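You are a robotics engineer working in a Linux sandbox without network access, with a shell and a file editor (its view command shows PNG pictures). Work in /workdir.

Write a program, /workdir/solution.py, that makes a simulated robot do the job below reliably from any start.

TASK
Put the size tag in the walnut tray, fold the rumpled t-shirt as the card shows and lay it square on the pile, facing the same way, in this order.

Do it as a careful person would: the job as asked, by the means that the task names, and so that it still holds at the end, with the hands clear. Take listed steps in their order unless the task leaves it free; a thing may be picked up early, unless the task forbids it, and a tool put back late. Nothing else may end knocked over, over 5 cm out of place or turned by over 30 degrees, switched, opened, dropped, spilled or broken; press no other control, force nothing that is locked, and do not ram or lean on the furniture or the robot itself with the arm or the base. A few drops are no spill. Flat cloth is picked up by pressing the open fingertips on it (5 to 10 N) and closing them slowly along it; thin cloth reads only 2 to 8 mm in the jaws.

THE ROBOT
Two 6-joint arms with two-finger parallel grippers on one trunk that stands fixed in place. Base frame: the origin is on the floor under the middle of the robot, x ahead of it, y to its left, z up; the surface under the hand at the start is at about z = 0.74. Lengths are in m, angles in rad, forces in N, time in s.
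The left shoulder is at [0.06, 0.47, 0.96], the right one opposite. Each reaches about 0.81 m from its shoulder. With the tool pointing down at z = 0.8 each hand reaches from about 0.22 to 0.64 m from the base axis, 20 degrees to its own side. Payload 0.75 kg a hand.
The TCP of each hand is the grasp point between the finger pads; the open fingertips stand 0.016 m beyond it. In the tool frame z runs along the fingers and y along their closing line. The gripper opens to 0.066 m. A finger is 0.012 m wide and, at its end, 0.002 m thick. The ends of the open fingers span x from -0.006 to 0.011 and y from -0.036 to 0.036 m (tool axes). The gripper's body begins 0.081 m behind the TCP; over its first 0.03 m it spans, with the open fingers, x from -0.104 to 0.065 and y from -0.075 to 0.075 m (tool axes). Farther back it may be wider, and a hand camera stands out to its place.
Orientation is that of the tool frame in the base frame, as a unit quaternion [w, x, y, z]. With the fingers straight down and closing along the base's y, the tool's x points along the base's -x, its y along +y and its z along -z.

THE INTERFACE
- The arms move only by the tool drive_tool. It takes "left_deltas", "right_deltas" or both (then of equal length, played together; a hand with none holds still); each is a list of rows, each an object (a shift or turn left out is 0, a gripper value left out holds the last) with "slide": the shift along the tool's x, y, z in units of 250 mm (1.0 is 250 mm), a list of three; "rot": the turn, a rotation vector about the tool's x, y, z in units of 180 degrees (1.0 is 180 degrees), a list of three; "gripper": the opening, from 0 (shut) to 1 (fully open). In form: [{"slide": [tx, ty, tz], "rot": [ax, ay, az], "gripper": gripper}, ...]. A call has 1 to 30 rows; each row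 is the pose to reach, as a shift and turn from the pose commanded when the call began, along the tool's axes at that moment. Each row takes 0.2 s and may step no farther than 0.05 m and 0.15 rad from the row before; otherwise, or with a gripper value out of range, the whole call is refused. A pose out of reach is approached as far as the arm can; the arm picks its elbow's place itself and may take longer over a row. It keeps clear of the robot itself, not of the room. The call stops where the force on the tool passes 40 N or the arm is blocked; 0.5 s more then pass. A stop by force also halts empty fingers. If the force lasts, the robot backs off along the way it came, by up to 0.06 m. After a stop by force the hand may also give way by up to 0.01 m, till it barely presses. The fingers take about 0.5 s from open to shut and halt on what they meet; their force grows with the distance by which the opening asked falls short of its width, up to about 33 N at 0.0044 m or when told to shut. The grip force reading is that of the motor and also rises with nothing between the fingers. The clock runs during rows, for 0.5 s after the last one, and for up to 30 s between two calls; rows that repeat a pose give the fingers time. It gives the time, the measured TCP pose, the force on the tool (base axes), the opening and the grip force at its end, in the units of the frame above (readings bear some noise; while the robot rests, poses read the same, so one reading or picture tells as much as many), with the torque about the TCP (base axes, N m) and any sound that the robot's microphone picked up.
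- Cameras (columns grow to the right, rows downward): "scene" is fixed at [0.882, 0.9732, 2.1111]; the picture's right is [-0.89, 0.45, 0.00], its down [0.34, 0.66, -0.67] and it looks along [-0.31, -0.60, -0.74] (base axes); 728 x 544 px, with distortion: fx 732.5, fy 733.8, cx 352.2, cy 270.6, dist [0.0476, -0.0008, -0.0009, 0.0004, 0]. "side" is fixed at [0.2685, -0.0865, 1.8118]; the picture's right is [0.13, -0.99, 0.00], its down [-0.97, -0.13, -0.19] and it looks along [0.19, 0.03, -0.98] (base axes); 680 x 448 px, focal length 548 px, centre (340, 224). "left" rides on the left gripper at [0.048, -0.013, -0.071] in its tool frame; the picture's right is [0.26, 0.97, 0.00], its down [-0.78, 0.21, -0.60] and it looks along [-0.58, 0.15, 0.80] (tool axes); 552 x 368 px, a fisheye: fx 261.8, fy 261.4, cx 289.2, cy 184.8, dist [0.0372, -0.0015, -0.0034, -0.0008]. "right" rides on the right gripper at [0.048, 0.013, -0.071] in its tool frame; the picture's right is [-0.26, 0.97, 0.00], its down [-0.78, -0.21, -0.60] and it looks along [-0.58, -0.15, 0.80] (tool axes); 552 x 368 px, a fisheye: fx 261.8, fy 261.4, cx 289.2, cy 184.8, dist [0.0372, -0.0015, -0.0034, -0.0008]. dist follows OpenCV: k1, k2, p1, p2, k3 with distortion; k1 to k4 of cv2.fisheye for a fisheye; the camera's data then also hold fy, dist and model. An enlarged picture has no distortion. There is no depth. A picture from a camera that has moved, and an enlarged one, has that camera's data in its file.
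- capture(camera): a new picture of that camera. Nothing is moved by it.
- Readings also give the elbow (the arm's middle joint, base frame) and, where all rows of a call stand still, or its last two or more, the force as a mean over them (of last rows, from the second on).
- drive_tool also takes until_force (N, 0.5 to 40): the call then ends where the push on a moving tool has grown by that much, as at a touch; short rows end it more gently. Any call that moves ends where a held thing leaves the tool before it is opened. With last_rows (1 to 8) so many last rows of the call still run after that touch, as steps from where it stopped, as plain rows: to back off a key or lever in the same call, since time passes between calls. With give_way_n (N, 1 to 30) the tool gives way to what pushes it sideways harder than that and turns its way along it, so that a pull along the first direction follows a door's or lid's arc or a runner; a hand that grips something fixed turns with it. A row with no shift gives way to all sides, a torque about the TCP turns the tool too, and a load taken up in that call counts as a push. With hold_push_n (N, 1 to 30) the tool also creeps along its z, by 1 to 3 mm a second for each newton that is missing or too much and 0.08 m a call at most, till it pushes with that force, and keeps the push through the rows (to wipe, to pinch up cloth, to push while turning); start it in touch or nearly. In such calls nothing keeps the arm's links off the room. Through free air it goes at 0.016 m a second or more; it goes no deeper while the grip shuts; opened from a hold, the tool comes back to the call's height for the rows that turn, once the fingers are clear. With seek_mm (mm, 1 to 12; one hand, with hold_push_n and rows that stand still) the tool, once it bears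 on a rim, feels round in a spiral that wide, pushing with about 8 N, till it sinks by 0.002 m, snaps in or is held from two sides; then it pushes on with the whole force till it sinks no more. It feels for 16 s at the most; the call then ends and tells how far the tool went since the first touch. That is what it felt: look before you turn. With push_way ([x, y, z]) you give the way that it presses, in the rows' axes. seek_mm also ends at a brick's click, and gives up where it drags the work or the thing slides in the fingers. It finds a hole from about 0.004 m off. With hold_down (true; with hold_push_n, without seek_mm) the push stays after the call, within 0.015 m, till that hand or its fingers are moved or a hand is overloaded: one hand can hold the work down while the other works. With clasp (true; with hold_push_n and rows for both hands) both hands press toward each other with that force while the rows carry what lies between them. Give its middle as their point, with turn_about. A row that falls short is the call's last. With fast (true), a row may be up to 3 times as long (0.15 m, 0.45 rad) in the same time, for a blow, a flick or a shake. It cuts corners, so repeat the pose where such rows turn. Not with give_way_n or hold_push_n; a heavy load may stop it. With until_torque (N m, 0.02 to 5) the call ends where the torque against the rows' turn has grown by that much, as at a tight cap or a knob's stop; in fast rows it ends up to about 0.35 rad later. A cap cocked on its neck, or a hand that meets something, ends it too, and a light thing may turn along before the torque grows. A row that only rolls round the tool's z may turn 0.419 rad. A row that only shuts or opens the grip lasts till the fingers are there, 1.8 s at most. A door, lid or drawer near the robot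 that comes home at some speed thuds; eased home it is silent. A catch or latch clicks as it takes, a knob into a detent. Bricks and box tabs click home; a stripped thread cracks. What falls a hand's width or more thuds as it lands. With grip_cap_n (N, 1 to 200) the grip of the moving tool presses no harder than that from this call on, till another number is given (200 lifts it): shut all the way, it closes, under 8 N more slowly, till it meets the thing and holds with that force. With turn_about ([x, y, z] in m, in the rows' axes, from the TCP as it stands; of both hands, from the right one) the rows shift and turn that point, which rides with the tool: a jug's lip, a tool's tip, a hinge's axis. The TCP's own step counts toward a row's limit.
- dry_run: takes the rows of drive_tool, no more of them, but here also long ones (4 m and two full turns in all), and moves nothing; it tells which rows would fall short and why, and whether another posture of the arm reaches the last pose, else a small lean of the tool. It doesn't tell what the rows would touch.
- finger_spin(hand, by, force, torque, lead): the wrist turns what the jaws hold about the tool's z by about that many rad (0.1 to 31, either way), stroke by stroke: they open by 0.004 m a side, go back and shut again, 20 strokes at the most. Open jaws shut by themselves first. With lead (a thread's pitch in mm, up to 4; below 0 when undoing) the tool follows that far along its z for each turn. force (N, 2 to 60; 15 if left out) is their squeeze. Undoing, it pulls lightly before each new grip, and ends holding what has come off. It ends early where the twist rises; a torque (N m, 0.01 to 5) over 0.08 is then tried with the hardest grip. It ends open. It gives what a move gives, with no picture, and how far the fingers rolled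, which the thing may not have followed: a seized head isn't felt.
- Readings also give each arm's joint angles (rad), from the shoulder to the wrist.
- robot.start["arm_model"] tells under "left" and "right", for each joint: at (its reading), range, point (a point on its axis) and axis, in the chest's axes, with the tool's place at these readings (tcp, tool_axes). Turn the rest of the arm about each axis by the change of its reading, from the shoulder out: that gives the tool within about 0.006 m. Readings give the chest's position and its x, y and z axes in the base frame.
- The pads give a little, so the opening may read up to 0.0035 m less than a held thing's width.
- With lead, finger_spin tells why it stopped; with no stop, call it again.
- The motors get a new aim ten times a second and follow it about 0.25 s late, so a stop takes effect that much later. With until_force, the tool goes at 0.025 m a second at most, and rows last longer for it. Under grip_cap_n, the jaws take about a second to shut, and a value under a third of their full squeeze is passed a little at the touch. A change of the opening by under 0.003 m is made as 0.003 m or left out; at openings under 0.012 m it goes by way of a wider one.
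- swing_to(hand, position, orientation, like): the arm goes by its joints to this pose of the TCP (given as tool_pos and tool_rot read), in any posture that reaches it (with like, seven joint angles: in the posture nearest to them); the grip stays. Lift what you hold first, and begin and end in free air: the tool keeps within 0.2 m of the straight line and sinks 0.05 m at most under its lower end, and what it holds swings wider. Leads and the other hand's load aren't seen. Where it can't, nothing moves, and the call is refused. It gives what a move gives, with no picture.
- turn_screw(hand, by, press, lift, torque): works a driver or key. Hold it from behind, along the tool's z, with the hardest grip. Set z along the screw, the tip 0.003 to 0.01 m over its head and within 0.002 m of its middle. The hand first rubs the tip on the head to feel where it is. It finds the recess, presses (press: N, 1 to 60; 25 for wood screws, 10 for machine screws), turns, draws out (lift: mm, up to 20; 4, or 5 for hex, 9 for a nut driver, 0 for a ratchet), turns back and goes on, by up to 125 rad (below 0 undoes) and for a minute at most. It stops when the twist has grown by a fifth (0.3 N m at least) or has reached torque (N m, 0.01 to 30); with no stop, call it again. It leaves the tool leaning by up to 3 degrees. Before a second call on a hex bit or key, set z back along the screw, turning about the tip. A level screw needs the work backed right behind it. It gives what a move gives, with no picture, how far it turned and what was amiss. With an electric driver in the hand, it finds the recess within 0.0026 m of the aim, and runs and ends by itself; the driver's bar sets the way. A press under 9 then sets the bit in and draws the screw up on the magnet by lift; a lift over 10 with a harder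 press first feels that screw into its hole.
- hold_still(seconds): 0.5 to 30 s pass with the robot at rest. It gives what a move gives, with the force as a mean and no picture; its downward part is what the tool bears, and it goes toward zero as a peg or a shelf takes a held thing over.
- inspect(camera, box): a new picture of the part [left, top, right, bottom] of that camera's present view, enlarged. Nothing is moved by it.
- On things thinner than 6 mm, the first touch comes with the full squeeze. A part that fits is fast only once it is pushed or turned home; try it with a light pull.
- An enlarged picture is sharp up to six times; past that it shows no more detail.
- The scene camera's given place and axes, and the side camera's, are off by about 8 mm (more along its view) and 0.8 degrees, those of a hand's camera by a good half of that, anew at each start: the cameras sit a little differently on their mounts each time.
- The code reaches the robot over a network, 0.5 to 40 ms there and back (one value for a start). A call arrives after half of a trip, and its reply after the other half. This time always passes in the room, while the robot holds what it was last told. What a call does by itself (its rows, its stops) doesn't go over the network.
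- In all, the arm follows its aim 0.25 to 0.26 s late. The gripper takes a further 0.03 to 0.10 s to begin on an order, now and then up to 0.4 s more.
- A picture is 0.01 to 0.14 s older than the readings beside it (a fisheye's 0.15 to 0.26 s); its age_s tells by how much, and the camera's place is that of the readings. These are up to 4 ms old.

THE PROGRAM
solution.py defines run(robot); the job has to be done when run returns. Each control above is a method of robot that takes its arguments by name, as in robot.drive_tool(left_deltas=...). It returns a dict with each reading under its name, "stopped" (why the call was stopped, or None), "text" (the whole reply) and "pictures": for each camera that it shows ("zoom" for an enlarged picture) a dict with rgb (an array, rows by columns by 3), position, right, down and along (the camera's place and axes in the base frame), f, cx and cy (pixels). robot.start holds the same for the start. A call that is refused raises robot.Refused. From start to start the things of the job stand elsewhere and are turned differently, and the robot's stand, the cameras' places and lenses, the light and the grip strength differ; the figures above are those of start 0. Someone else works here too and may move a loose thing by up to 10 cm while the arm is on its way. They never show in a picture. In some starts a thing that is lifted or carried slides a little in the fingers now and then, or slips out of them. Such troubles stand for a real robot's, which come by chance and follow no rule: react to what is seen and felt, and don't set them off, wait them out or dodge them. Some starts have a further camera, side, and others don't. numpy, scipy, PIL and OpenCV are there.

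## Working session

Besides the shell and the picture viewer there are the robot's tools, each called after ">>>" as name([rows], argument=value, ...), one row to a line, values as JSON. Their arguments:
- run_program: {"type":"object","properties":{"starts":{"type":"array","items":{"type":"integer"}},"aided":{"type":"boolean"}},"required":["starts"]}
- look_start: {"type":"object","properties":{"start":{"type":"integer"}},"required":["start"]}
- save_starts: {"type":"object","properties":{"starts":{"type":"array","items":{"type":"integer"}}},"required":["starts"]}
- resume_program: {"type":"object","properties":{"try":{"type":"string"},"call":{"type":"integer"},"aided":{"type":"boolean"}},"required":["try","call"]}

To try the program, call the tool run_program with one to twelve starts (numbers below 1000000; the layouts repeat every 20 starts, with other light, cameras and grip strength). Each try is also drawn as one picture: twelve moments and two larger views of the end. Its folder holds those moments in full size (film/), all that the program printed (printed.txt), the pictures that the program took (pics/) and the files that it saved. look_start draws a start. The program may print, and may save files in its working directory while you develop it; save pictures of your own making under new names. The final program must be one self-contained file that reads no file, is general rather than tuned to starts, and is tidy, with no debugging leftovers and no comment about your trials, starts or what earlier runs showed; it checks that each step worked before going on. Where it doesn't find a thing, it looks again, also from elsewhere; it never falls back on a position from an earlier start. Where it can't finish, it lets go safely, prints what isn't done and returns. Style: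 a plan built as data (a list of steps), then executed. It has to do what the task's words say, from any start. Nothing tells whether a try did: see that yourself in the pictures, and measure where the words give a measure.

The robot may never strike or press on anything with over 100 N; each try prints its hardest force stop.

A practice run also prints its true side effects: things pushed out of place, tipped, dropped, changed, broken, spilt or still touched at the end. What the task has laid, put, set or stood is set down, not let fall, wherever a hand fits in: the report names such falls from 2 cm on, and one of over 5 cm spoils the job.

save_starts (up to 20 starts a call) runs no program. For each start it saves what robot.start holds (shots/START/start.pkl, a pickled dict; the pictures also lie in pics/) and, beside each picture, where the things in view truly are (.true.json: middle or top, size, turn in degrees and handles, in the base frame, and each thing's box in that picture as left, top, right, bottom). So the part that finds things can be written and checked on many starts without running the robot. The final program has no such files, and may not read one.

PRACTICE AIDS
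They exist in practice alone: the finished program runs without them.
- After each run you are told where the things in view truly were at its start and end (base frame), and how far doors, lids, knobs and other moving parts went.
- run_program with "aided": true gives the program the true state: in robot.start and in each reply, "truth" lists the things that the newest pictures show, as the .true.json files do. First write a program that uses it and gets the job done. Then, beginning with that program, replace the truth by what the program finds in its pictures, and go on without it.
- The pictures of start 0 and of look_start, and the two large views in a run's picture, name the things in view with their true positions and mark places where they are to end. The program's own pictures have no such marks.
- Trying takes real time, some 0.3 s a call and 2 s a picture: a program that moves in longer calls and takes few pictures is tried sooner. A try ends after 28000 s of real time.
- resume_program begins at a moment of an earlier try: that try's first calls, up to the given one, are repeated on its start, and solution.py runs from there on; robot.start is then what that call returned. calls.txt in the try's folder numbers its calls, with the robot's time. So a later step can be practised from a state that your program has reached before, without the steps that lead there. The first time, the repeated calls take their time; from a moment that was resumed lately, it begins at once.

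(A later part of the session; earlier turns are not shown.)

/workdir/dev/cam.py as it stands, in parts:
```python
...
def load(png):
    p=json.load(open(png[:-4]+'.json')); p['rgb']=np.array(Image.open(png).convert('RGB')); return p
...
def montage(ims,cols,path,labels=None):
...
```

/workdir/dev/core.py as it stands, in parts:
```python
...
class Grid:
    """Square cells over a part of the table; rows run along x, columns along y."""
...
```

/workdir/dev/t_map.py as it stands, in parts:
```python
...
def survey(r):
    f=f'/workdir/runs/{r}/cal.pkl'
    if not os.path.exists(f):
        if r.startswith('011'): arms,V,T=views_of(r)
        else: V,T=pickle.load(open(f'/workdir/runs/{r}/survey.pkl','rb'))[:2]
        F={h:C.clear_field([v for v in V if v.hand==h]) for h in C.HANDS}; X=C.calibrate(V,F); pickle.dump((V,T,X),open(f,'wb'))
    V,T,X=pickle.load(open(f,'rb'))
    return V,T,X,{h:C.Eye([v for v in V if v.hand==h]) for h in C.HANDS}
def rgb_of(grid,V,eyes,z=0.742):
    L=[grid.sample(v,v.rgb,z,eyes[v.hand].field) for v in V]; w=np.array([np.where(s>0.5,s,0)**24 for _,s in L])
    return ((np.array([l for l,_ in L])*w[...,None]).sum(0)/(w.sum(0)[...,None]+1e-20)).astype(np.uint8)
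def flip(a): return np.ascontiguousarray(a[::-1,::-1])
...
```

>>> run_program(starts=[8,28,48,13,33,53,6,26,46,11,31,51], aided=true)

```text
start 8: the program ran to its end; ended at 54 s after 42 calls; force stops 1, the hardest at 40 N; side effects: none; picture: runs/015_start8/film.png
truly, at the start (base frame, m): size tag middle [0.501, -0.35, 0.791], turned -86.0 degrees; walnut tray top [0.351, 0.353, 0.745], turned -79.0 degrees; rumpled green t-shirt middle [0.443, 0.085, 0.773], its own corners (two of the hem, then the upper outer ends) [[0.364, 0.033, 0.742], [0.412, 0.203, 0.745], [0.465, 0.15, 0.741], [0.437, 0.064, 0.741]], the middle of its top edge [0.484, 0.139, 0.742], 18% lying open; walnut tray middle [0.351, 0.353, 0.751], turned -79.0 degrees; folded green t-shirt middle [0.525, -0.356, 0.771], turned -91.0 degrees; folded green t-shirt middle [0.536, -0.354, 0.75], turned -94.0 degrees; folding card middle [0.743, 0.002, 0.873], turned -81.0 degrees
truly, at the end (base frame, m): size tag middle [0.501, -0.35, 0.791], turned -86.0 degrees; walnut tray top [0.351, 0.353, 0.745], turned -79.0 degrees; rumpled green t-shirt middle [0.507, -0.15, 0.758], its own corners (two of the hem, then the upper outer ends) [[0.3, -0.189, 0.742], [0.489, -0.147, 0.742], [0.649, -0.109, 0.746], [0.544, -0.241, 0.751]], the middle of its top edge [0.607, -0.126, 0.746], 36% lying open; folded green t-shirt middle [0.525, -0.356, 0.771], turned -91.0 degrees; folded green t-shirt middle [0.536, -0.354, 0.75], turned -94.0 degrees; folding card middle [0.743, 0.002, 0.873], turned -81.0 degrees; walnut tray middle [0.351, 0.353, 0.751], turned -79.0 degrees
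CRASH

start 28: the program ran to its end; ended at 137 s after 96 calls; force stops 3, the hardest at 40 N; side effects: none; picture: runs/015_start28/film.png
truly, at the start (base frame, m): size tag middle [0.501, -0.35, 0.791], turned -86.0 degrees; walnut tray top [0.351, 0.353, 0.745], turned -79.0 degrees; rumpled green t-shirt middle [0.443, 0.085, 0.773], its own corners (two of the hem, then the upper outer ends) [[0.364, 0.033, 0.742], [0.412, 0.203, 0.745], [0.465, 0.15, 0.741], [0.437, 0.065, 0.741]], the middle of its top edge [0.484, 0.139, 0.742], 18% lying open; walnut tray middle [0.351, 0.353, 0.751], turned -79.0 degrees; folded green t-shirt middle [0.526, -0.356, 0.771], turned -91.0 degrees; folded green t-shirt middle [0.536, -0.354, 0.75], turned -94.0 degrees
truly, at the end (base frame, m): size tag middle [0.501, -0.35, 0.791], turned -86.0 degrees; walnut tray top [0.351, 0.353, 0.745], turned -79.0 degrees; rumpled green t-shirt middle [0.522, 0.031, 0.761], its own corners (two of the hem, then the upper outer ends) [[0.46, -0.07, 0.742], [0.618, -0.044, 0.747], [0.44, 0.113, 0.744], [0.603, 0.041, 0.765]], the middle of its top edge [0.508, 0.033, 0.741], 24% lying open; walnut tray middle [0.351, 0.353, 0.751], turned -79.0 degrees; folded green t-shirt middle [0.526, -0.356, 0.771], turned -91.0 degrees; folded green t-shirt middle [0.536, -0.354, 0.75], turned -94.0 degrees

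start 48: the program ran to its end; ended at 90 s after 62 calls; force stops 1, the hardest at 40 N; side effects: shirt card is still touched; shirt is still touched; picture: runs/015_start48/film.png
truly, at the start (base frame, m): size tag middle [0.501, -0.35, 0.791], turned -86.0 degrees; walnut tray top [0.351, 0.353, 0.745], turned -79.0 degrees; rumpled green t-shirt middle [0.443, 0.085, 0.773], its own corners (two of the hem, then the upper outer ends) [[0.364, 0.033, 0.742], [0.412, 0.203, 0.745], [0.465, 0.15, 0.741], [0.437, 0.064, 0.741]], the middle of its top edge [0.484, 0.139, 0.742], 18% lying open; walnut tray middle [0.351, 0.353, 0.751], turned -79.0 degrees; folded green t-shirt middle [0.525, -0.356, 0.771], turned -91.0 degrees; folded green t-shirt middle [0.536, -0.354, 0.75], turned -94.0 degrees
truly, at the end (base frame, m): size tag middle [0.501, -0.35, 0.791], turned -86.0 degrees; walnut tray top [0.351, 0.353, 0.745], turned -79.0 degrees; rumpled green t-shirt middle [0.438, 0.058, 0.756], its own corners (two of the hem, then the upper outer ends) [[0.425, 0.092, 0.757], [0.615, 0.105, 0.748], [0.457, 0.083, 0.748], [0.215, 0.046, 0.741]], the middle of its top edge [0.41, 0.078, 0.745], 30% lying open; folding card middle [0.75, 0.001, 0.873], turned -82.0 degrees; walnut tray middle [0.351, 0.353, 0.751], turned -79.0 degrees
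CRASH

start 13: the program ran to its end; ended at 132 s after 95 calls; force stops 1, the hardest at 46 N; side effects: none; picture: runs/015_start13/film.png
truly, at the start (base frame, m): size tag middle [0.394, -0.37, 0.791], turned -67.0 degrees; walnut tray top [0.341, 0.335, 0.745], turned -58.0 degrees; rumpled green t-shirt middle [0.482, 0.085, 0.773], its own corners (two of the hem, then the upper outer ends) [[0.461, -0.008, 0.742], [0.379, 0.149, 0.745], [0.454, 0.147, 0.741], [0.493, 0.066, 0.741]], the middle of its top edge [0.476, 0.152, 0.742], 18% lying open; folded green t-shirt middle [0.419, -0.367, 0.771], turned -72.0 degrees; walnut tray middle [0.341, 0.335, 0.751], turned -58.0 degrees; folded green t-shirt middle [0.428, -0.357, 0.75], turned -74.0 degrees
truly, at the end (base frame, m): size tag middle [0.394, -0.37, 0.791], turned -67.0 degrees; walnut tray top [0.341, 0.335, 0.745], turned -58.0 degrees; rumpled green t-shirt middle [0.535, 0.006, 0.759], its own corners (two of the hem, then the upper outer ends) [[0.573, -0.076, 0.769], [0.57, 0.12, 0.789], [0.537, -0.012, 0.749], [0.561, -0.009, 0.767]], the middle of its top edge [0.636, 0.002, 0.742], 23% lying open; walnut tray middle [0.341, 0.335, 0.751], turned -58.0 degrees; folded green t-shirt middle [0.419, -0.367, 0.771], turned -72.0 degrees; folded green t-shirt middle [0.428, -0.357, 0.75], turned -74.0 degrees

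start 33: the program ran to its end; ended at 139 s after 95 calls; force stops 0; side effects: none; picture: runs/015_start33/film.png
truly, at the start (base frame, m): size tag middle [0.394, -0.37, 0.791], turned -67.0 degrees; walnut tray top [0.341, 0.335, 0.745], turned -58.0 degrees; rumpled green t-shirt middle [0.482, 0.085, 0.773], its own corners (two of the hem, then the upper outer ends) [[0.461, -0.008, 0.742], [0.379, 0.149, 0.745], [0.454, 0.147, 0.741], [0.493, 0.066, 0.741]], the middle of its top edge [0.476, 0.152, 0.742], 18% lying open; walnut tray middle [0.341, 0.335, 0.751], turned -58.0 degrees; folded green t-shirt middle [0.419, -0.367, 0.771], turned -72.0 degrees; folded green t-shirt middle [0.428, -0.357, 0.75], turned -74.0 degrees
truly, at the end (base frame, m): size tag middle [0.394, -0.37, 0.791], turned -67.0 degrees; walnut tray top [0.341, 0.335, 0.745], turned -58.0 degrees; rumpled green t-shirt middle [0.529, -0.031, 0.755], its own corners (two of the hem, then the upper outer ends) [[0.571, -0.152, 0.763], [0.554, -0.02, 0.775], [0.562, -0.02, 0.761], [0.548, -0.135, 0.748]], the middle of its top edge [0.637, 0.013, 0.742], 31% lying open; folded green t-shirt middle [0.419, -0.367, 0.771], turned -72.0 degrees; walnut tray middle [0.341, 0.335, 0.751], turned -58.0 degrees; folded green t-shirt middle [0.428, -0.357, 0.75], turned -74.0 degrees

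start 53: the program ran to its end; ended at 139 s after 98 calls; force stops 2, the hardest at 52 N; side effects: none; picture: runs/015_start53/film.png
truly, at the start (base frame, m): size tag middle [0.394, -0.37, 0.791], turned -67.0 degrees; walnut tray top [0.34, 0.335, 0.745], turned -58.0 degrees; rumpled green t-shirt middle [0.482, 0.085, 0.773], its own corners (two of the hem, then the upper outer ends) [[0.461, -0.007, 0.742], [0.379, 0.149, 0.745], [0.454, 0.147, 0.741], [0.493, 0.066, 0.741]], the middle of its top edge [0.476, 0.152, 0.742], 18% lying open; walnut tray middle [0.34, 0.335, 0.751], turned -58.0 degrees; folded green t-shirt middle [0.419, -0.367, 0.771], turned -72.0 degrees; folded green t-shirt middle [0.428, -0.356, 0.75], turned -74.0 degrees
truly, at the end (base frame, m): size tag middle [0.394, -0.37, 0.791], turned -67.0 degrees; walnut tray top [0.34, 0.335, 0.745], turned -58.0 degrees; rumpled green t-shirt middle [0.518, -0.032, 0.757], its own corners (two of the hem, then the upper outer ends) [[0.631, -0.113, 0.742], [0.417, -0.11, 0.754], [0.529, -0.054, 0.748], [0.562, 0.041, 0.758]], the middle of its top edge [0.645, 0.004, 0.742], 27% lying open; walnut tray middle [0.34, 0.335, 0.751], turned -58.0 degrees; folded green t-shirt middle [0.419, -0.367, 0.771], turned -72.0 degrees; folded green t-shirt middle [0.428, -0.356, 0.75], turned -74.0 degrees

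start 6: the program ran to its end; ended at 98 s after 69 calls; force stops 1, the hardest at 40 N; side effects: none; picture: runs/015_start6/film.png
truly, at the start (base frame, m): size tag middle [0.363, -0.355, 0.791], turned -92.0 degrees; walnut tray top [0.411, 0.28, 0.745], turned -89.0 degrees; rumpled green t-shirt middle [0.414, -0.03, 0.773], its own corners (two of the hem, then the upper outer ends) [[0.36, -0.107, 0.742], [0.342, 0.068, 0.745], [0.41, 0.039, 0.741], [0.416, -0.051, 0.741]], the middle of its top edge [0.432, 0.035, 0.742], 19% lying open; walnut tray middle [0.411, 0.28, 0.751], turned -89.0 degrees; folded green t-shirt middle [0.387, -0.363, 0.771], turned -96.0 degrees; folded green t-shirt middle [0.397, -0.366, 0.75], turned -99.0 degrees
truly, at the end (base frame, m): size tag middle [0.363, -0.355, 0.791], turned -92.0 degrees; walnut tray top [0.411, 0.28, 0.745], turned -89.0 degrees; rumpled green t-shirt middle [0.495, -0.076, 0.757], its own corners (two of the hem, then the upper outer ends) [[0.319, 0.015, 0.742], [0.577, 0.02, 0.741], [0.562, -0.023, 0.744], [0.354, -0.157, 0.741]], the middle of its top edge [0.553, -0.04, 0.742], 36% lying open; folded green t-shirt middle [0.387, -0.363, 0.771], turned -96.0 degrees; walnut tray middle [0.411, 0.28, 0.751], turned -89.0 degrees; folded green t-shirt middle [0.397, -0.366, 0.75], turned -99.0 degrees
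CRASH

start 26: the program ran to its end; ended at 131 s after 96 calls; force stops 1, the hardest at 46 N; side effects: none; picture: runs/015_start26/film.png
truly, at the start (base frame, m): size tag middle [0.363, -0.355, 0.791], turned -92.0 degrees; walnut tray top [0.411, 0.28, 0.745], turned -89.0 degrees; rumpled green t-shirt middle [0.414, -0.029, 0.773], its own corners (two of the hem, then the upper outer ends) [[0.36, -0.107, 0.742], [0.342, 0.069, 0.745], [0.41, 0.039, 0.741], [0.416, -0.051, 0.741]], the middle of its top edge [0.432, 0.035, 0.742], 19% lying open; folded green t-shirt middle [0.387, -0.363, 0.771], turned -96.0 degrees; folded green t-shirt middle [0.397, -0.366, 0.75], turned -99.0 degrees; walnut tray middle [0.411, 0.28, 0.751], turned -89.0 degrees
truly, at the end (base frame, m): size tag middle [0.363, -0.355, 0.791], turned -92.0 degrees; walnut tray top [0.411, 0.28, 0.745], turned -89.0 degrees; rumpled green t-shirt middle [0.503, 0.021, 0.759], its own corners (two of the hem, then the upper outer ends) [[0.483, -0.071, 0.78], [0.54, 0.103, 0.773], [0.544, 0.082, 0.764], [0.576, 0.025, 0.761]], the middle of its top edge [0.592, 0.012, 0.75], 24% lying open; folded green t-shirt middle [0.387, -0.363, 0.771], turned -96.0 degrees; walnut tray middle [0.411, 0.28, 0.751], turned -89.0 degrees; folded green t-shirt middle [0.397, -0.366, 0.75], turned -99.0 degrees

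start 46: the program ran to its end; ended at 140 s after 96 calls; force stops 1, the hardest at 40 N; side effects: none; picture: runs/015_start46/film.png
truly, at the start (base frame, m): size tag middle [0.363, -0.355, 0.791], turned -92.0 degrees; walnut tray top [0.411, 0.28, 0.745], turned -89.0 degrees; rumpled green t-shirt middle [0.414, -0.03, 0.773], its own corners (two of the hem, then the upper outer ends) [[0.36, -0.107, 0.742], [0.342, 0.068, 0.745], [0.41, 0.039, 0.741], [0.416, -0.051, 0.741]], the middle of its top edge [0.432, 0.035, 0.742], 19% lying open; walnut tray middle [0.411, 0.28, 0.751], turned -89.0 degrees; folded green t-shirt middle [0.387, -0.363, 0.771], turned -96.0 degrees; folded green t-shirt middle [0.397, -0.366, 0.75], turned -99.0 degrees
truly, at the end (base frame, m): size tag middle [0.363, -0.355, 0.791], turned -92.0 degrees; walnut tray top [0.411, 0.28, 0.745], turned -89.0 degrees; rumpled green t-shirt middle [0.471, -0.048, 0.759], its own corners (two of the hem, then the upper outer ends) [[0.398, 0.043, 0.742], [0.583, -0.012, 0.747], [0.445, -0.029, 0.751], [0.366, -0.145, 0.744]], the middle of its top edge [0.491, -0.088, 0.744], 28% lying open; folded green t-shirt middle [0.387, -0.363, 0.771], turned -96.0 degrees; folded green t-shirt middle [0.397, -0.366, 0.75], turned -99.0 degrees; walnut tray middle [0.411, 0.28, 0.751], turned -89.0 degrees

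start 11: the program ran to its end; ended at 140 s after 99 calls; force stops 2, the hardest at 46 N; side effects: none; picture: runs/015_start11/film.png
truly, at the start (base frame, m): size tag middle [0.372, -0.328, 0.791], turned -113.0 degrees; walnut tray top [0.424, 0.411, 0.745], turned -88.0 degrees; rumpled green t-shirt middle [0.397, 0.12, 0.773], its own corners (two of the hem, then the upper outer ends) [[0.319, 0.065, 0.742], [0.363, 0.236, 0.745], [0.417, 0.185, 0.741], [0.392, 0.099, 0.741]], the middle of its top edge [0.436, 0.174, 0.742], 18% lying open; walnut tray middle [0.424, 0.411, 0.751], turned -88.0 degrees; folded green t-shirt middle [0.391, -0.344, 0.771], turned -117.0 degrees; folded green t-shirt middle [0.4, -0.34, 0.75], turned -120.0 degrees
truly, at the end (base frame, m): size tag middle [0.372, -0.328, 0.791], turned -113.0 degrees; walnut tray top [0.424, 0.411, 0.745], turned -88.0 degrees; rumpled green t-shirt middle [0.426, 0.015, 0.752], its own corners (two of the hem, then the upper outer ends) [[0.228, -0.064, 0.743], [0.247, 0.085, 0.762], [0.474, -0.005, 0.751], [0.508, 0.04, 0.763]], the middle of its top edge [0.615, 0.035, 0.742], 41% lying open; folded green t-shirt middle [0.391, -0.344, 0.771], turned -117.0 degrees; walnut tray middle [0.424, 0.411, 0.751], turned -88.0 degrees; folded green t-shirt middle [0.4, -0.34, 0.75], turned -120.0 degrees; folding card middle [0.769, 0.013, 0.873], turned -101.0 degrees

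start 31: the program ran to its end; ended at 98 s after 73 calls; force stops 1, the hardest at 40 N; side effects: shirt is still touched; picture: runs/015_start31/film.png
truly, at the start (base frame, m): size tag middle [0.372, -0.328, 0.791], turned -113.0 degrees; walnut tray top [0.424, 0.411, 0.745], turned -88.0 degrees; rumpled green t-shirt middle [0.397, 0.12, 0.773], its own corners (two of the hem, then the upper outer ends) [[0.319, 0.065, 0.742], [0.363, 0.236, 0.745], [0.417, 0.185, 0.741], [0.392, 0.099, 0.741]], the middle of its top edge [0.436, 0.174, 0.742], 18% lying open; folded green t-shirt middle [0.391, -0.344, 0.771], turned -117.0 degrees; folded green t-shirt middle [0.4, -0.34, 0.75], turned -120.0 degrees; walnut tray middle [0.424, 0.411, 0.751], turned -88.0 degrees
truly, at the end (base frame, m): size tag middle [0.372, -0.328, 0.791], turned -113.0 degrees; walnut tray top [0.424, 0.411, 0.745], turned -88.0 degrees; rumpled green t-shirt middle [0.427, 0.046, 0.747], its own corners (two of the hem, then the upper outer ends) [[0.28, -0.116, 0.741], [0.197, 0.17, 0.742], [0.543, 0.267, 0.745], [0.576, -0.133, 0.74]], the middle of its top edge [0.546, 0.075, 0.742], 75% lying open; folding card middle [0.769, 0.013, 0.873], turned -101.0 degrees; folded green t-shirt middle [0.391, -0.344, 0.771], turned -117.0 degrees; folded green t-shirt middle [0.4, -0.34, 0.75], turned -120.0 degrees
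CRASH

start 51: the program ran to its end; ended at 131 s after 96 calls; force stops 2, the hardest at 44 N; side effects: none; picture: runs/015_start51/film.png
truly, at the start (base frame, m): size tag middle [0.372, -0.328, 0.791], turned -113.0 degrees; walnut tray top [0.424, 0.411, 0.745], turned -88.0 degrees; rumpled green t-shirt middle [0.397, 0.12, 0.773], its own corners (two of the hem, then the upper outer ends) [[0.319, 0.065, 0.742], [0.363, 0.236, 0.745], [0.417, 0.185, 0.741], [0.392, 0.099, 0.741]], the middle of its top edge [0.436, 0.174, 0.742], 18% lying open; folded green t-shirt middle [0.391, -0.344, 0.771], turned -117.0 degrees; folded green t-shirt middle [0.4, -0.34, 0.75], turned -120.0 degrees; walnut tray middle [0.424, 0.411, 0.751], turned -88.0 degrees
truly, at the end (base frame, m): size tag middle [0.372, -0.328, 0.791], turned -113.0 degrees; walnut tray top [0.424, 0.411, 0.745], turned -88.0 degrees; rumpled green t-shirt middle [0.463, 0.039, 0.759], its own corners (two of the hem, then the upper outer ends) [[0.441, -0.04, 0.776], [0.428, 0.11, 0.782], [0.538, 0.046, 0.741], [0.571, 0.04, 0.741]], the middle of its top edge [0.521, 0.052, 0.743], 22% lying open; folded green t-shirt middle [0.391, -0.344, 0.771], turned -117.0 degrees; folded green t-shirt middle [0.4, -0.34, 0.75], turned -120.0 degrees; walnut tray middle [0.424, 0.411, 0.751], turned -88.0 degrees
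```

```bash
cd /workdir; cat dev/cam.py | head -60; cat dev/t_map.py; for k in 8 48 13 33 31; do echo == $k; cut -c1-420 runs/015_start$k/log.txt; done
```

```text
import numpy as np, cv2, json, pickle, glob
from PIL import Image
def project(p, P):
    P=np.asarray(P,float); d=P-np.asarray(p['position'])
    x=d@np.asarray(p['right']); y=d@np.asarray(p['down']); z=d@np.asarray(p['along'])
    fx=p['f']; fy=p.get('fy',fx); k=p.get('dist'); m=p.get('model')
    if m=='fisheye':
        r=np.hypot(x,y)+1e-12; t=np.arctan2(r,z); t2=t*t
        td=t*(1+t2*(k[0]+t2*(k[1]+t2*(k[2]+t2*k[3])))); a=x/r*td; b=y/r*td
        bad=t>1.35
    else:
        zz=np.maximum(z,1e-3); a=x/zz; b=y/zz; bad=z<1e-3
        if k is not None:
            r2=a*a+b*b; g=1+r2*(k[0]+r2*(k[1]+r2*k[4])); bad=bad|(r2>2.5)
            a,b=a*g+2*k[2]*a*b+k[3]*(r2+2*a*a), b*g+k[2]*(r2+2*b*b)+2*k[3]*a*b
    uv=np.stack([fx*a+p['cx'],fy*b+p['cy']],-1); uv[bad]=-1e4
    return uv
def ortho(p,z=0.74,x0=0.1,x1=1.0,y0=-0.75,y1=0.75,res=0.003):
    xs=np.arange(x1,x0,-res); ys=np.arange(y1,y0,-res)
    X,Y=np.meshgrid(xs,ys,indexing='ij')
    uv=project(p,np.stack([X,Y,np.full_like(X,z)],-1)).astype(np.float32)
    return cv2.remap(p['rgb'],uv[...,0],uv[...,1],cv2.INTER_LINEAR)
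def load(png):
    p=json.load(open(png[:-4]+'.json')); p['rgb']=np.array(Image.open(png).convert('RGB')); return p
def start(s): return pickle.load(open(f'/workdir/shots/{s}/start.pkl','rb'))
def truth(s):
    T={}
    for f in sorted(glob.glob(f'/workdir/shots/{s}/pics/*.true.json')):
        for t in json.load(open(f))['things']:
            if 'top' in t: continue
            n=t['name']
            if n.startswith('folded'): n='top' if t['centre'][2]>0.76 else 'bottom'
            T.setdefault(n,t)
    return T
def montage(ims,cols,path,labels=None):
    h=max(i.shape[0] for i in ims); w=max(i.shape[1] for i in ims); rows=(len(ims)+cols-1)//cols
    M=np.zeros((rows*h,cols*w,3),np.uint8)
    for k,im in enumerate(ims):
        if im.ndim==2: im=np.dstack([im]*3)
        im=np.ascontiguousarray(im).copy()
        if labels: cv2.putText(im,str(labels[k]),(4,16),cv2.FONT_HERSHEY_SIMPLEX,0.5,(255,255,0),1,cv2.LINE_AA)
        M[k//cols*h:k//cols*h+im.shape[0],k%cols*w:k%cols*w+im.shape[1]]=im
    Image.fromarray(M).save(path)
def pics(run,cam='*'):
    return sorted(glob.glob(f'/workdir/runs/{run}/pics/*_{cam}.png'))
from t_cal import *
import os,glob
def survey(r):
    f=f'/workdir/runs/{r}/cal.pkl'
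    if not os.path.exists(f):
        if r.startswith('011'): arms,V,T=views_of(r)
        else: V,T=pickle.load(open(f'/workdir/runs/{r}/survey.pkl','rb'))[:2]
        F={h:C.clear_field([v for v in V if v.hand==h]) for h in C.HANDS}; X=C.calibrate(V,F); pickle.dump((V,T,X),open(f,'wb'))
    V,T,X=pickle.load(open(f,'rb'))
    return V,T,X,{h:C.Eye([v for v in V if v.hand==h]) for h in C.HANDS}
def rgb_of(grid,V,eyes,z=0.742):
    L=[grid.sample(v,v.rgb,z,eyes[v.hand].field) for v in V]; w=np.array([np.where(s>0.5,s,0)**24 for _,s in L])
    return ((np.array([l for l,_ in L])*w[...,None]).sum(0)/(w.sum(0)[...,None]+1e-20)).astype(np.uint8)
def flip(a): return np.ascontiguousarray(a[::-1,::-1])
def pix(grid,P): return np.round((np.array(grid.xy.shape[:2])-1-(np.asarray(P)[...,:2]-grid.origin)/grid.cell)[...,::-1]).astype(np.int32)
def edge(im,m,col): m=flip(m).astype(np.uint8); im[(m>0)&(cv2.erode(m,np.ones((3,3)))==0)]=col
if __name__=='__main__':
    ims=[]
    for r in ['014_start20','011_start6','011_start27','011_start12']:
        V,T,X,eyes=survey(r); g=C.Grid((0.12,0.9),(-0.72,0.6),0.003); t0=time.time(); ch=C.Chart(g,V,eyes,0.742); print(r,len(X),eyes['left'].table,eyes['right'].table,time.time()-t0)
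        im=flip(rgb_of(g,V,eyes)); edge(im,ch.footprint,(255,0,255)); ims.append(im)
        ims.append(flip(np.clip(128+np.dstack([ch.green*250,ch.green*250,ch.blue*300]),0,255).astype(np.uint8)))
        ims.append(flip(np.clip(200+ch.light*120,0,255).astype(np.uint8)))
    montage(ims,3,'../v/a.png')
== 8
edge 0.19800000000000006 t 18.8
tips (array([0.412 , 0.1973]), -1.8998056173555427, np.float64(1.408417943157769)) (array([0.3641, 0.0027]), 1.1605087940003993, np.float64(1.4855675735759974)) [[0.364, 0.033, 0.742], [0.412, 0.203, 0.745], [0.465, 0.15, 0.741], [0.437, 0.064, 0.741]]
press {'left': (array([0.0215, 0.0149, 0.0072]), np.float64(-0.0075), [1.4, 20.6, 18.1]), 'right': (array([ 0.0177, -0.0155,  0.0046]), np.float64(-0.0018), [-9.8, -31.2, 17.9])}
  STOPPED drive_tool 37.8 stopped in row 1 (right hand): the force on the tool passed its limit at 40 N (the readings are from after the stop) (hand on the other arm); the commanded pose is now the measured one
pinch 38.8 {'left': (0.0, array([0.0233, 0.0142, 0.0065])), 'right': (0.0019, array([ 0.0175, -0.0153,  0.0055]))}
  note 48.2 ["left hand out of reach, approached as far as the arm can: row 10 (row 10: the arm would meet the robot's body; short by 0.014 m and 0.017 rad)", "right hand out of reach, approached as far as the arm can: row 10 (row 10: the arm would meet the robot's body; short by 0.014 m and 0.017 rad)"]
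held [0.0, 0.0019]
pass1 t 54.0 own [[0.3, -0.189, 0.742], [0.489, -0.147, 0.742], [0.649, -0.109, 0.746], [0.544, -0.241, 0.751]] neck [0.607, -0.126, 0.746] open 0.36 top 0.792
shoulder [-0.0382  0.0316] [0.0748 0.0902] 0.08523764443131185
CRASH Traceback (most recent call last):
  File "/workdir/dev/devkit.py", line 35, in run
    try: f(Spy(robot))
         ~^^^^^^^^^^^^
  File "solution.py", line 7, in run
    x.shoulders(g,m,xh,[0.13,0.155,0.18][K//20%3]); g,m=x.look('spread'); F=x.frame(g,m)
    ~~~~~~~~~~~^^^^^^^^^^^^^^^^^^^^^^^^^^^^^^^^^^^
  File "/workdir/dev/devkit.py", line 80, in shoulders
    pinch(b,sp); xe=xh+0.41+al.mean()*0.8; H=0.74+0.41+al.mean()*0.6
    ~~~~~^^^^^^
  File "/workdir/dev/core.py", line 559, in pinch
    raise Failed("the cloth lies out of reach")
core.Failed: the cloth lies out of reach

real 262
== 48
edge 0.19800000000000006 t 18.5
tips (array([0.414 , 0.1973]), -1.874917240921454, np.float64(1.414742230107879)) (array([ 0.368 , -0.0019]), 1.2466592901433673, np.float64(1.4249211280359502)) [[0.364, 0.033, 0.742], [0.412, 0.203, 0.745], [0.465, 0.15, 0.741], [0.437, 0.064, 0.741]]
press {'left': (array([0.0206, 0.0188, 0.0039]), np.float64(-0.0059), [4.3, 21.1, 12.4]), 'right': (array([ 0.0203, -0.0151,  0.0045]), np.float64(-0.0042), [-9.5, -32.3, 18.7])}
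  STOPPED drive_tool 36.0 stopped in row 1 (right hand): the force on the tool passed its limit at 40 N (the readings are from after the stop) (hand on the other arm); the commanded pose is now the measured one
pinch 37.0 {'left': (0.0, array([0.0214, 0.0191, 0.0033])), 'right': (0.0, array([ 0.02  , -0.0154,  0.0053]))}
  note 46.8 ["left hand out of reach, approached as far as the arm can: row 11 (row 11: the arm would meet the robot's body; short by 0.015 m and 0.017 rad)", "right hand out of reach, approached as far as the arm can: row 11 (row 11: the arm would meet the robot's body; short by 0.014 m and 0.017 rad)"]
held [0.0, 0.0]
pass1 t 52.5 own [[0.369, 0.027, 0.742], [0.411, 0.203, 0.745], [0.465, 0.15, 0.741], [0.437, 0.064, 0.741]] neck [0.484, 0.139, 0.742] open 0.18 top 0.843
shoulder [-0.0664  0.007 ] [0.0555 0.111 ] 0.08967811880664628
press {'left': (array([ 0.0078, -0.0016,  0.0035]), np.float64(0.0055), [2.7, 0.5, 16.0]), 'right': (array([0.0104, 0.0001, 0.0046]), np.float64(0.0066), [5.1, 4.4, 9.4])}
pinch 63.4 {'left': (0.0062, array([ 0.0043, -0.0077,  0.0038])), 'right': (0.0, array([0.0019, 0.0078, 0.0053]))}
  note 71.4 ['left hand out of reach, approached as far as the arm can: row 4 (row 4: joint 2 at its end (1 is at the shoulder); short by 0.013 m and 0.035 rad)', 'right hand out of reach, approached as far as the arm can: row 4 (row 4: joint 2 at its end (1 is at the shoulder); short by 0.024 m and 0.07 rad)']
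held [0.0049, 0.0]
  note 75.0 ['right hand out of reach, approached as far as the arm can: row 4 (row 4: the arm is stretched; short by 0.009 m and 0.017 rad)']
spread t 77.2 own [[0.425, 0.092, 0.757], [0.617, 0.11, 0.742], [0.457, 0.083, 0.748], [0.214, 0.045, 0.741]] neck [0.411, 0.077, 0.745] open 0.3 top 0.796
frame [0.2331 0.082 ] [-15.4175 -10.2615] [0.32  0.125]
side left [-0.0186 -0.0379] [0.3698 0.0954]
  note 83.2 ["right hand out of reach, approached as far as the arm can: row 5 (row 5: the arm would meet the robot's body; short by 0.007 m and 0.0 rad)"]
press {'right': (array([0.0061, 0.0003, 0.0097]), np.float64(0.0117), [0.6, 0.6, 4.5]), 'left': (array([ 0.0022, -0.0063,  0.0095]), np.float64(-0.0246), [0.3, -0.8, 5.3])}
press {'left': (array([ 0.0015, -0.0068,  0.0058]), np.float64(0.0003), [-2.7, 1.2, 6.8])}
press {'left': (array([ 0.002 , -0.0075,  0.0055]), np.float64(0.0037), [-8.5, 4.2, 10.4])}
pinch 90.5 {'right': (0.0022, array([ 0.0062, -0.    ,  0.0092])), 'left': (0.002, array([ 0.0019, -0.0085,  0.0046]))}
CRASH Traceback (most recent call last):
  File "/workdir/dev/devkit.py", line 35, in run
    try: f(Spy(robot))
         ~^^^^^^^^^^^^
  File "solution.py", line 8, in run
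    x.side(F,g,m,'left'); g,m=x.look('left')
    ~~~~~~^^^^^^^^^^^^^^
  File "/workdir/dev/devkit.py", line 96, in side
    b.move(W,step=0.035); log('laid',{n:b.pose(n)-W[n][-1] for n in W},[b.opening(n) for n in W]); let_go(b,HANDS,0.4)
    ~~~~~~^^^^^^^^^^^^^^
  File "/workdir/dev/core.py", line 459, in move
    eased = {hand: self._eased(hand, last[hand] + part * span) for hand, span in spans.items()}
                   ~~~~~~~~~~~^^^^^^^^^^^^^^^^^^^^^^^^^^^^^^^^
  File "/workdir/dev/core.py", line 476, in _eased
    raise Failed(f"the {hand} hand can't reach {np.round(pose[:3], 2)}")
core.Failed: the right hand can't reach [0.25 0.17 0.66]

real 775
== 13
edge 0.20400000000000007 t 18.0
tips (array([0.392 , 0.1459]), -1.1836258284388985, np.float64(1.4261866116168525)) (array([ 0.49  , -0.0299]), 1.8774316093385124, np.float64(1.4818287600641562)) [[0.461, -0.008, 0.742], [0.379, 0.149, 0.745], [0.454, 0.147, 0.741], [0.493, 0.066, 0.741]]
press {'left': (array([ 0.0016, -0.0009,  0.0019]), np.float64(0.0039), [1.1, 0.0, 13.1]), 'right': (array([0.0022, 0.0012, 0.0007]), np.float64(0.0027), [1.0, 1.1, 2.7])}
press {'right': (array([ 0.0028,  0.0017, -0.0003]), np.float64(0.003), [3.2, 2.3, 8.9])}
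pinch 39.3 {'left': (0.0033, array([-0.0018, -0.0048,  0.002 ])), 'right': (0.0031, array([ 0.0013,  0.0034, -0.0003]))}
  note 49.6 ["right hand out of reach, approached as far as the arm can: row 14 (row 14: the arm would meet the robot's body; short by 0.016 m and 0.017 rad)"]
held [0.0029, 0.0029]
  note 51.2 ["left hand out of reach, approached as far as the arm can: row 1 (row 1: the arm would meet the robot's body; short by 0.022 m and 0.017 rad)"]
pass1 t 55.1 own [[0.279, -0.13, 0.744], [0.264, 0.148, 0.745], [0.573, 0.204, 0.745], [0.507, -0.194, 0.741]] neck [0.629, -0.049, 0.742] open 0.82 top 0.775
shoulder [-0.0449 -0.0394] [0.13 0.13] 0.1324477504726474
press {'left': (array([ 0.0015, -0.0034,  0.0047]), np.float64(0.0067), [-0.8, -0.1, 6.4]), 'right': (array([-0.0007,  0.0008,  0.0011]), np.float64(0.0031), [-8.3, -5.1, 7.5])}
pinch 60.8 {'left': (0.0022, array([ 0.0023, -0.0028,  0.0046])), 'right': (0.0022, array([-0.002 ,  0.0059,  0.0014]))}
held [0.0022, 0.0022]
spread t 73.9 own [[0.24, -0.16, 0.745], [0.215, 0.14, 0.742], [0.526, 0.178, 0.741], [0.534, -0.17, 0.741]] neck [0.642, 0.007, 0.742] open 0.84 top 0.775
frame [ 0.2383 -0.0189] [2.73   2.4545] [0.4181 0.3126]
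side left [-0.0076  0.1574] [0.3    0.1882]
  note 79.2 ["right hand out of reach, approached as far as the arm can: row 3 (row 3: the arm would meet the robot's body; short by 0.005 m and 0.0 rad)"]
press {'right': (array([ 0.0005, -0.0002,  0.008 ]), np.float64(0.01), [0.4, 2.0, 2.5]), 'left': (array([ 0.0006, -0.0046,  0.0033]), np.float64(0.0053), [0.7, -1.4, 5.9])}
pinch 84.7 {'right': (0.0, array([-0.0009, -0.0009,  0.0036])), 'left': (0.0046, array([ 0.001 , -0.0048,  0.0027]))}
laid {'right': array([-0.0019, -0.0012,  0.0131,  0.004 ,  0.001 , -0.004 ]), 'left': array([ 0.0031, -0.0027,  0.0108, -0.004 ,  0.3034, -0.3062])} [0.0, 0.0044]
left t 94.0 own [[0.239, -0.157, 0.746], [0.228, 0.092, 0.755], [0.538, -0.009, 0.749], [0.534, -0.17, 0.741]] neck [0.64, 0.008, 0.742] open 0.65 top 0.775
side right [0.0038 0.1374] [0.3201 0.183 ]
press {'left': (array([ 0.0013, -0.0052,  0.0064]), np.float64(0.0084), [1.3, -5.6, 11.5]), 'right': (array([0.003 , 0.0021, 0.0019]), np.float64(0.0039), [2.7, 2.3, 12.1])}
pinch 105.8 {'left': (0.0033, array([-0.0011, -0.0061,  0.0062])), 'right': (0.0044, array([0.0017, 0.0044, 0.0018]))}
laid {'left': array([ 0.0001, -0.0076,  0.0011, -0.0051,  0.0134, -0.0023]), 'right': array([-0.0036, -0.0015,  0.0135,  0.0006,  0.3232,  0.3208])} [0.0031, 0.0042]
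right t 114.9 own [[0.233, -0.101, 0.752], [0.228, 0.092, 0.755], [0.533, -0.013, 0.749], [0.545, -0.01, 0.776]] neck [0.634, 0.004, 0.742] open 0.45 top 0.782
strip [ 0.4409 -0.0008] 5.473420683906063 [0.3944 0.1765] 0.4062186578566251
  STOPPED drive_tool 120.2 stopped in row 5 (right hand): the force on the tool passed its limit at 46 N (the readings are from after the stop) (hand on the other arm); the commanded pose is now the measured one
pinch 122.1 {'left': (0.0033, array([0.0104, 0.007 , 0.0042])), 'right': (0.0022, array([ 0.0093, -0.0096,  0.0076]))}
laid {'left': array([ 0.0001, -0.0053,  0.0046,  0.0028,  0.2523, -0.1991]), 'right': array([-0.0037, -0.0031,  0.0013, -0.0182,  0.3754,  0.2845])} [0.0033, 0.0022]
hem t 132.0 own [[0.573, -0.076, 0.769], [0.57, 0.12, 0.789], [0.537, -0.012, 0.749], [0.561, -0.009, 0.767]] neck [0.636, 0.002, 0.742] open 0.23 top 0.807
real 1609
== 33
edge 0.20700000000000007 t 18.7
tips (array([0.392 , 0.1467]), -1.1741414391813345, np.float64(1.4650692225603694)) (array([ 0.492 , -0.0279]), 1.9624856626274032, np.float64(1.4888910602466505)) [[0.461, -0.008, 0.742], [0.379, 0.149, 0.745], [0.454, 0.147, 0.741], [0.493, 0.066, 0.741]]
press {'left': (array([ 0.0013, -0.0013,  0.0018]), np.float64(0.0038), [1.0, 0.5, 11.4]), 'right': (array([0.0024, 0.0009, 0.0015]), np.float64(0.0035), [1.5, 0.8, 3.9])}
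pinch 41.2 {'left': (0.0031, array([-0.0013, -0.0042,  0.002 ])), 'right': (0.0033, array([-0.0002,  0.0034,  0.0012]))}
  note 51.3 ["right hand out of reach, approached as far as the arm can: row 13 (row 13: the arm would meet the robot's body; short by 0.013 m and 0.0 rad)"]
held [0.0029, 0.0031]
pass1 t 57.0 own [[0.288, -0.119, 0.744], [0.247, 0.164, 0.747], [0.574, 0.194, 0.743], [0.524, -0.241, 0.746]] neck [0.632, -0.054, 0.742] open 0.84 top 0.772
shoulder [-0.0655 -0.0603] [0.155 0.155] 0.15953423624661758
press {'left': (array([ 0.0019, -0.0015,  0.0039]), np.float64(0.0059), [-2.1, 1.2, 6.7]), 'right': (array([ 0.0066, -0.0011,  0.0013]), np.float64(0.0033), [9.0, 4.1, 8.2])}
pinch 63.7 {'left': (0.0024, array([ 0.0023, -0.0034,  0.0038])), 'right': (0.0033, array([0.0022, 0.0046, 0.0016]))}
held [0.0024, 0.0033]
spread t 77.0 own [[0.239, -0.149, 0.746], [0.214, 0.148, 0.748], [0.55, 0.239, 0.742], [0.545, -0.187, 0.741]] neck [0.641, 0.015, 0.742] open 0.92 top 0.761
frame [ 0.239  -0.0117] [3.6912 2.848 ] [0.4175 0.3199]
side left [-0.0072  0.1583] [0.3232 0.238 ]
  note 82.6 ["right hand out of reach, approached as far as the arm can: row 3 (row 3: the arm would meet the robot's body; short by 0.007 m and 0.0 rad)"]
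press {'right': (array([ 0.0089, -0.0003,  0.0038]), np.float64(0.0058), [1.0, 5.7, 1.4]), 'left': (array([ 0.0007, -0.0021,  0.0026]), np.float64(0.0046), [2.2, -0.6, 5.2])}
pinch 88.1 {'right': (0.0, array([ 0.0079, -0.0004,  0.0027])), 'left': (0.0037, array([ 0.0007, -0.0026,  0.0024]))}
laid {'right': array([ 0.0205, -0.0006,  0.0072,  0.0027, -0.0032, -0.0159]), 'left': array([ 0.0037, -0.0004,  0.0081,  0.0047,  0.4352, -0.4393])} [0.0, 0.0035]
  note 97.9 ['right hand out of reach, approached as far as the arm can: row 4 (row 4: the arm is stretched; short by 0.006 m and 0.0 rad)']
left t 97.9 own [[0.238, -0.149, 0.745], [0.251, 0.097, 0.751], [0.557, -0.018, 0.762], [0.545, -0.187, 0.741]] neck [0.635, 0.012, 0.742] open 0.66 top 0.778
side right [0.0022 0.1365] [0.3025 0.2176]
press {'left': (array([ 0.0019, -0.003 ,  0.0051]), np.float64(0.0071), [1.9, -3.2, 11.8]), 'right': (array([ 0.0038, -0.0012,  0.0014]), np.float64(0.0034), [7.7, 2.0, 10.1])}
pinch 109.4 {'left': (0.0035, array([ 0.0011, -0.0033,  0.0053])), 'right': (0.004, array([0.0015, 0.0007, 0.0016]))}
  note 111.1 ['right hand out of reach, approached as far as the arm can: row 5 (row 5: joint 2 at its end (1 is at the shoulder); short by 0.007 m and 0.0 rad)']
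laid {'left': array([ 0.0046, -0.0356,  0.0093,  0.0022, -0.0026,  0.0257]), 'right': array([ 0.0193, -0.1403,  0.0831,  0.0071, -0.0096,  0.0012])} [0.0033, 0.004]
right t 117.6 own [[0.243, -0.141, 0.742], [0.25, 0.096, 0.751], [0.557, -0.018, 0.762], [0.546, -0.132, 0.751]] neck [0.636, 0.013, 0.742] open 0.59 top 0.786
strip [ 0.4431 -0.0363] -2.815741923055462 [0.3869 0.2244] 0.4022084824355869
press {'left': (array([ 0.0003, -0.004 ,  0.004 ]), np.float64(0.006), [-0.4, 0.6, 14.0]), 'right': (array([0.0027, 0.001 , 0.0007]), np.float64(0.0027), [0.4, -0.5, 9.9])}
press {'right': (array([0.0032, 0.0019, 0.0004]), np.float64(0.0037), [-2.1, -3.9, 18.0])}
pinch 129.1 {'left': (0.002, array([ 0.0021, -0.0038,  0.0038])), 'right': (0.0055, array([0.003 , 0.0054, 0.0005]))}
laid {'left': array([-0.0034, -0.0067,  0.0148,  0.0012,  0.3808, -0.3204]), 'right': array([-0.003 , -0.0018,  0.0013, -0.0072,  0.1129,  0.0704])} [0.002, 0.0044]
hem t 139.3 own [[0.571, -0.152, 0.763], [0.554, -0.02, 0.775], [0.562, -0.02, 0.761], [0.548, -0.135, 0.748]] neck [0.637, 0.013, 0.742] open 0.31 top 0.795
real 1629
== 31
edge 0.17400000000000004 t 18.2
tips (array([0.37  , 0.2279]), -1.9151753755589764, np.float64(1.4537485779915216)) (array([0.326 , 0.0387]), 1.118784258955466, np.float64(1.7702480694358347)) [[0.319, 0.065, 0.742], [0.363, 0.236, 0.745], [0.417, 0.185, 0.741], [0.392, 0.099, 0.741]]
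press {'left': (array([-0.0008, -0.0008,  0.0009]), np.float64(0.0029), [-1.9, 1.2, 10.8]), 'right': (array([0.0092, 0.0004, 0.0057]), np.float64(0.0077), [-0.2, -10.8, 10.4])}
  STOPPED drive_tool 35.4 stopped in row 1 (left hand): the force on the tool passed its limit at 40 N (the readings are from after the stop) (hand on the other arm); the commanded pose is now the measured one
pinch 36.1 {'left': (0.0025, array([-0.0059,  0.0009,  0.0002])), 'right': (0.004, array([0.0056, 0.0024, 0.0065]))}
  note 46.3 ["left hand out of reach, approached as far as the arm can: row 14 (row 14: the arm would meet the robot's body; short by 0.015 m and 0.017 rad)", "right hand out of reach, approached as far as the arm can: row 14 (row 14: the arm would meet the robot's body; short by 0.014 m and 0.0 rad)"]
held [0.0016, 0.0038]
pass1 t 52.0 own [[0.255, -0.084, 0.742], [0.257, 0.186, 0.744], [0.588, 0.177, 0.742], [0.486, -0.17, 0.741]] neck [0.609, -0.063, 0.742] open 0.75 top 0.779
shoulder [-0.0693 -0.0842] [0.155 0.155] 0.1617566197043062
press {'left': (array([0.0084, 0.0015, 0.0029]), np.float64(0.0049), [12.6, -7.8, 4.9]), 'right': (array([0.0071, 0.0007, 0.0036]), np.float64(0.0056), [4.1, 3.0, 8.6])}
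pinch 58.2 {'left': (0.0027, array([ 0.0033, -0.0035,  0.003 ])), 'right': (0.0023, array([0.0036, 0.0063, 0.0036]))}
held [0.0027, 0.0023]
  note 68.9 ['right hand out of reach, approached as far as the arm can: row 5 (row 5: the arm is stretched; short by 0.021 m and 0.035 rad)']
spread t 70.6 own [[0.272, -0.12, 0.742], [0.218, 0.179, 0.744], [0.552, 0.257, 0.741], [0.569, -0.132, 0.741]] neck [0.544, 0.074, 0.742] open 0.73 top 0.782
frame [0.2383 0.0161] [ 5.4707 10.3985] [0.321  0.3143]
side left [0.0125 0.1583] [0.3493 0.188 ]
  note 73.7 ['right hand out of reach, approached as far as the arm can: row 11 (row 11: joint 2 at its end (1 is at the shoulder); short by 0.007 m and 0.017 rad)']
  note 75.0 ['right hand out of reach, approached as far as the arm can: row 4 (row 4: joint 2 at its end (1 is at the shoulder); short by 0.008 m and 0.0 rad)']
  note 76.5 ["right hand out of reach, approached as far as the arm can: row 5 (row 5: the arm would meet the robot's body; short by 0.004 m and 0.0 rad)"]
press {'right': (array([0.0219, 0.0017, 0.0049]), np.float64(-0.0034), [6.7, 8.1, 7.8]), 'left': (array([0.0073, 0.0001, 0.0023]), np.float64(0.0043), [7.2, -2.0, 9.6])}
  note 77.3 ["right hand out of reach, approached as far as the arm can: row 1 (row 1: the arm would meet the robot's body; short by 0.004 m and 0.0 rad)"]
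press {'right': (array([0.0219, 0.0017, 0.0049]), np.float64(0.004), [6.4, 8.0, 7.2])}
pinch 78.2 {'right': (0.0023, array([0.014 , 0.0043, 0.0048])), 'left': (0.0022, array([ 0.0057, -0.0024,  0.002 ]))}
  note 79.0 ["right hand out of reach, approached as far as the arm can: row 1 (row 1: the arm would meet the robot's body; short by 0.017 m and 0.0 rad)"]
laid {'right': array([-0.0042,  0.1021, -0.    ,  0.0102, -0.0033, -0.0011]), 'left': array([-0.0281,  0.1774,  0.0066,  0.0005, -0.0165, -0.0038])} [0.0023, 0.0022]
left t 86.0 own [[0.27, -0.118, 0.742], [0.197, 0.171, 0.742], [0.543, 0.267, 0.745], [0.569, -0.132, 0.741]] neck [0.545, 0.075, 0.742] open 0.76 top 0.781
side right [0.0039 0.1431] [0.3111 0.2198]
press {'left': (array([ 0.0028, -0.0041,  0.0048]), np.float64(0.0068), [1.2, -3.2, 8.7]), 'right': (array([0.0008, 0.0071, 0.0056]), np.float64(0.0076), [2.5, 1.7, 6.4])}
pinch 97.6 {'left': (0.0043, array([ 0.0033, -0.0055,  0.0047])), 'right': (0.0029, array([0.001 , 0.0075, 0.0057]))}
CRASH Traceback (most recent call last):
  File "/workdir/dev/devkit.py", line 35, in run
    try: f(Spy(robot))
         ~^^^^^^^^^^^^
  File "solution.py", line 9, in run
    x.side(F,g,m,'right'); g,m=x.look('right')
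    ~~~~~~^^^^^^^^^^^^^^^
  File "/workdir/dev/devkit.py", line 96, in side
    b.move(W,step=0.035); log('laid',{n:b.pose(n)-W[n][-1] for n in W},[b.opening(n) for n in W]); let_go(b,HANDS,0.4)
    ~~~~~~^^^^^^^^^^^^^^
  File "/workdir/dev/core.py", line 459, in move
    eased = {hand: self._eased(hand, last[hand] + part * span) for hand, span in spans.items()}
                   ~~~~~~~~~~~^^^^^^^^^^^^^^^^^^^^^^^^^^^^^^^^
  File "/workdir/dev/core.py", line 476, in _eased
    raise Failed(f"the {hand} hand can't reach {np.round(pose[:3], 2)}")
core.Failed: the right hand can't reach [0.54 0.09 0.76]

real 792
```

```bash
cd /workdir/dev; cat > looks.py <<'E'
from t_map import *
import sys
def load_looks(r):
    V,T,X,eyes=survey(r); out=[]
    for f in sorted(glob.glob(f'/workdir/runs/{r}/look*.pkl'),key=lambda f:int(f.split('look')[-1].split('_')[0])):
        W,T=pickle.load(open(f,'rb'))[:2]; out.append((f.split('look')[-1][:-4],W,T))
    return eyes,out
def sheet(runs,cols=5,xs=(0.16,0.72),ys=(-0.29,0.29),cell=0.002,names=None,z=0.744):
    ims=[];lab=[]
    for r in runs:
        eyes,L=load_looks(r); g=C.Grid(xs,ys,cell)
        if names: L=[l for l in L if any(n in l[0] for n in names)]
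        for k in range(cols if not names else len(L)):
            if k<len(L):
                im=flip(rgb_of(g,L[k][1],eyes,z)); im=np.clip(im.astype(float)**0.85*2.6,0,255).astype(np.uint8); ims.append(im); lab.append(r[4:].replace('start','')+' '+L[k][0])
            else: ims.append(np.zeros((4,4,3),np.uint8)); lab.append('')
    montage(ims,cols,'/workdir/v/a.png',lab)
if __name__=='__main__':
    sheet([f'{sys.argv[1]}_start{k}' for k in sys.argv[3:]],int(sys.argv[2]))
E
python3 looks.py 015 5 13 33 53 11 26
```

```text
(no output)
```

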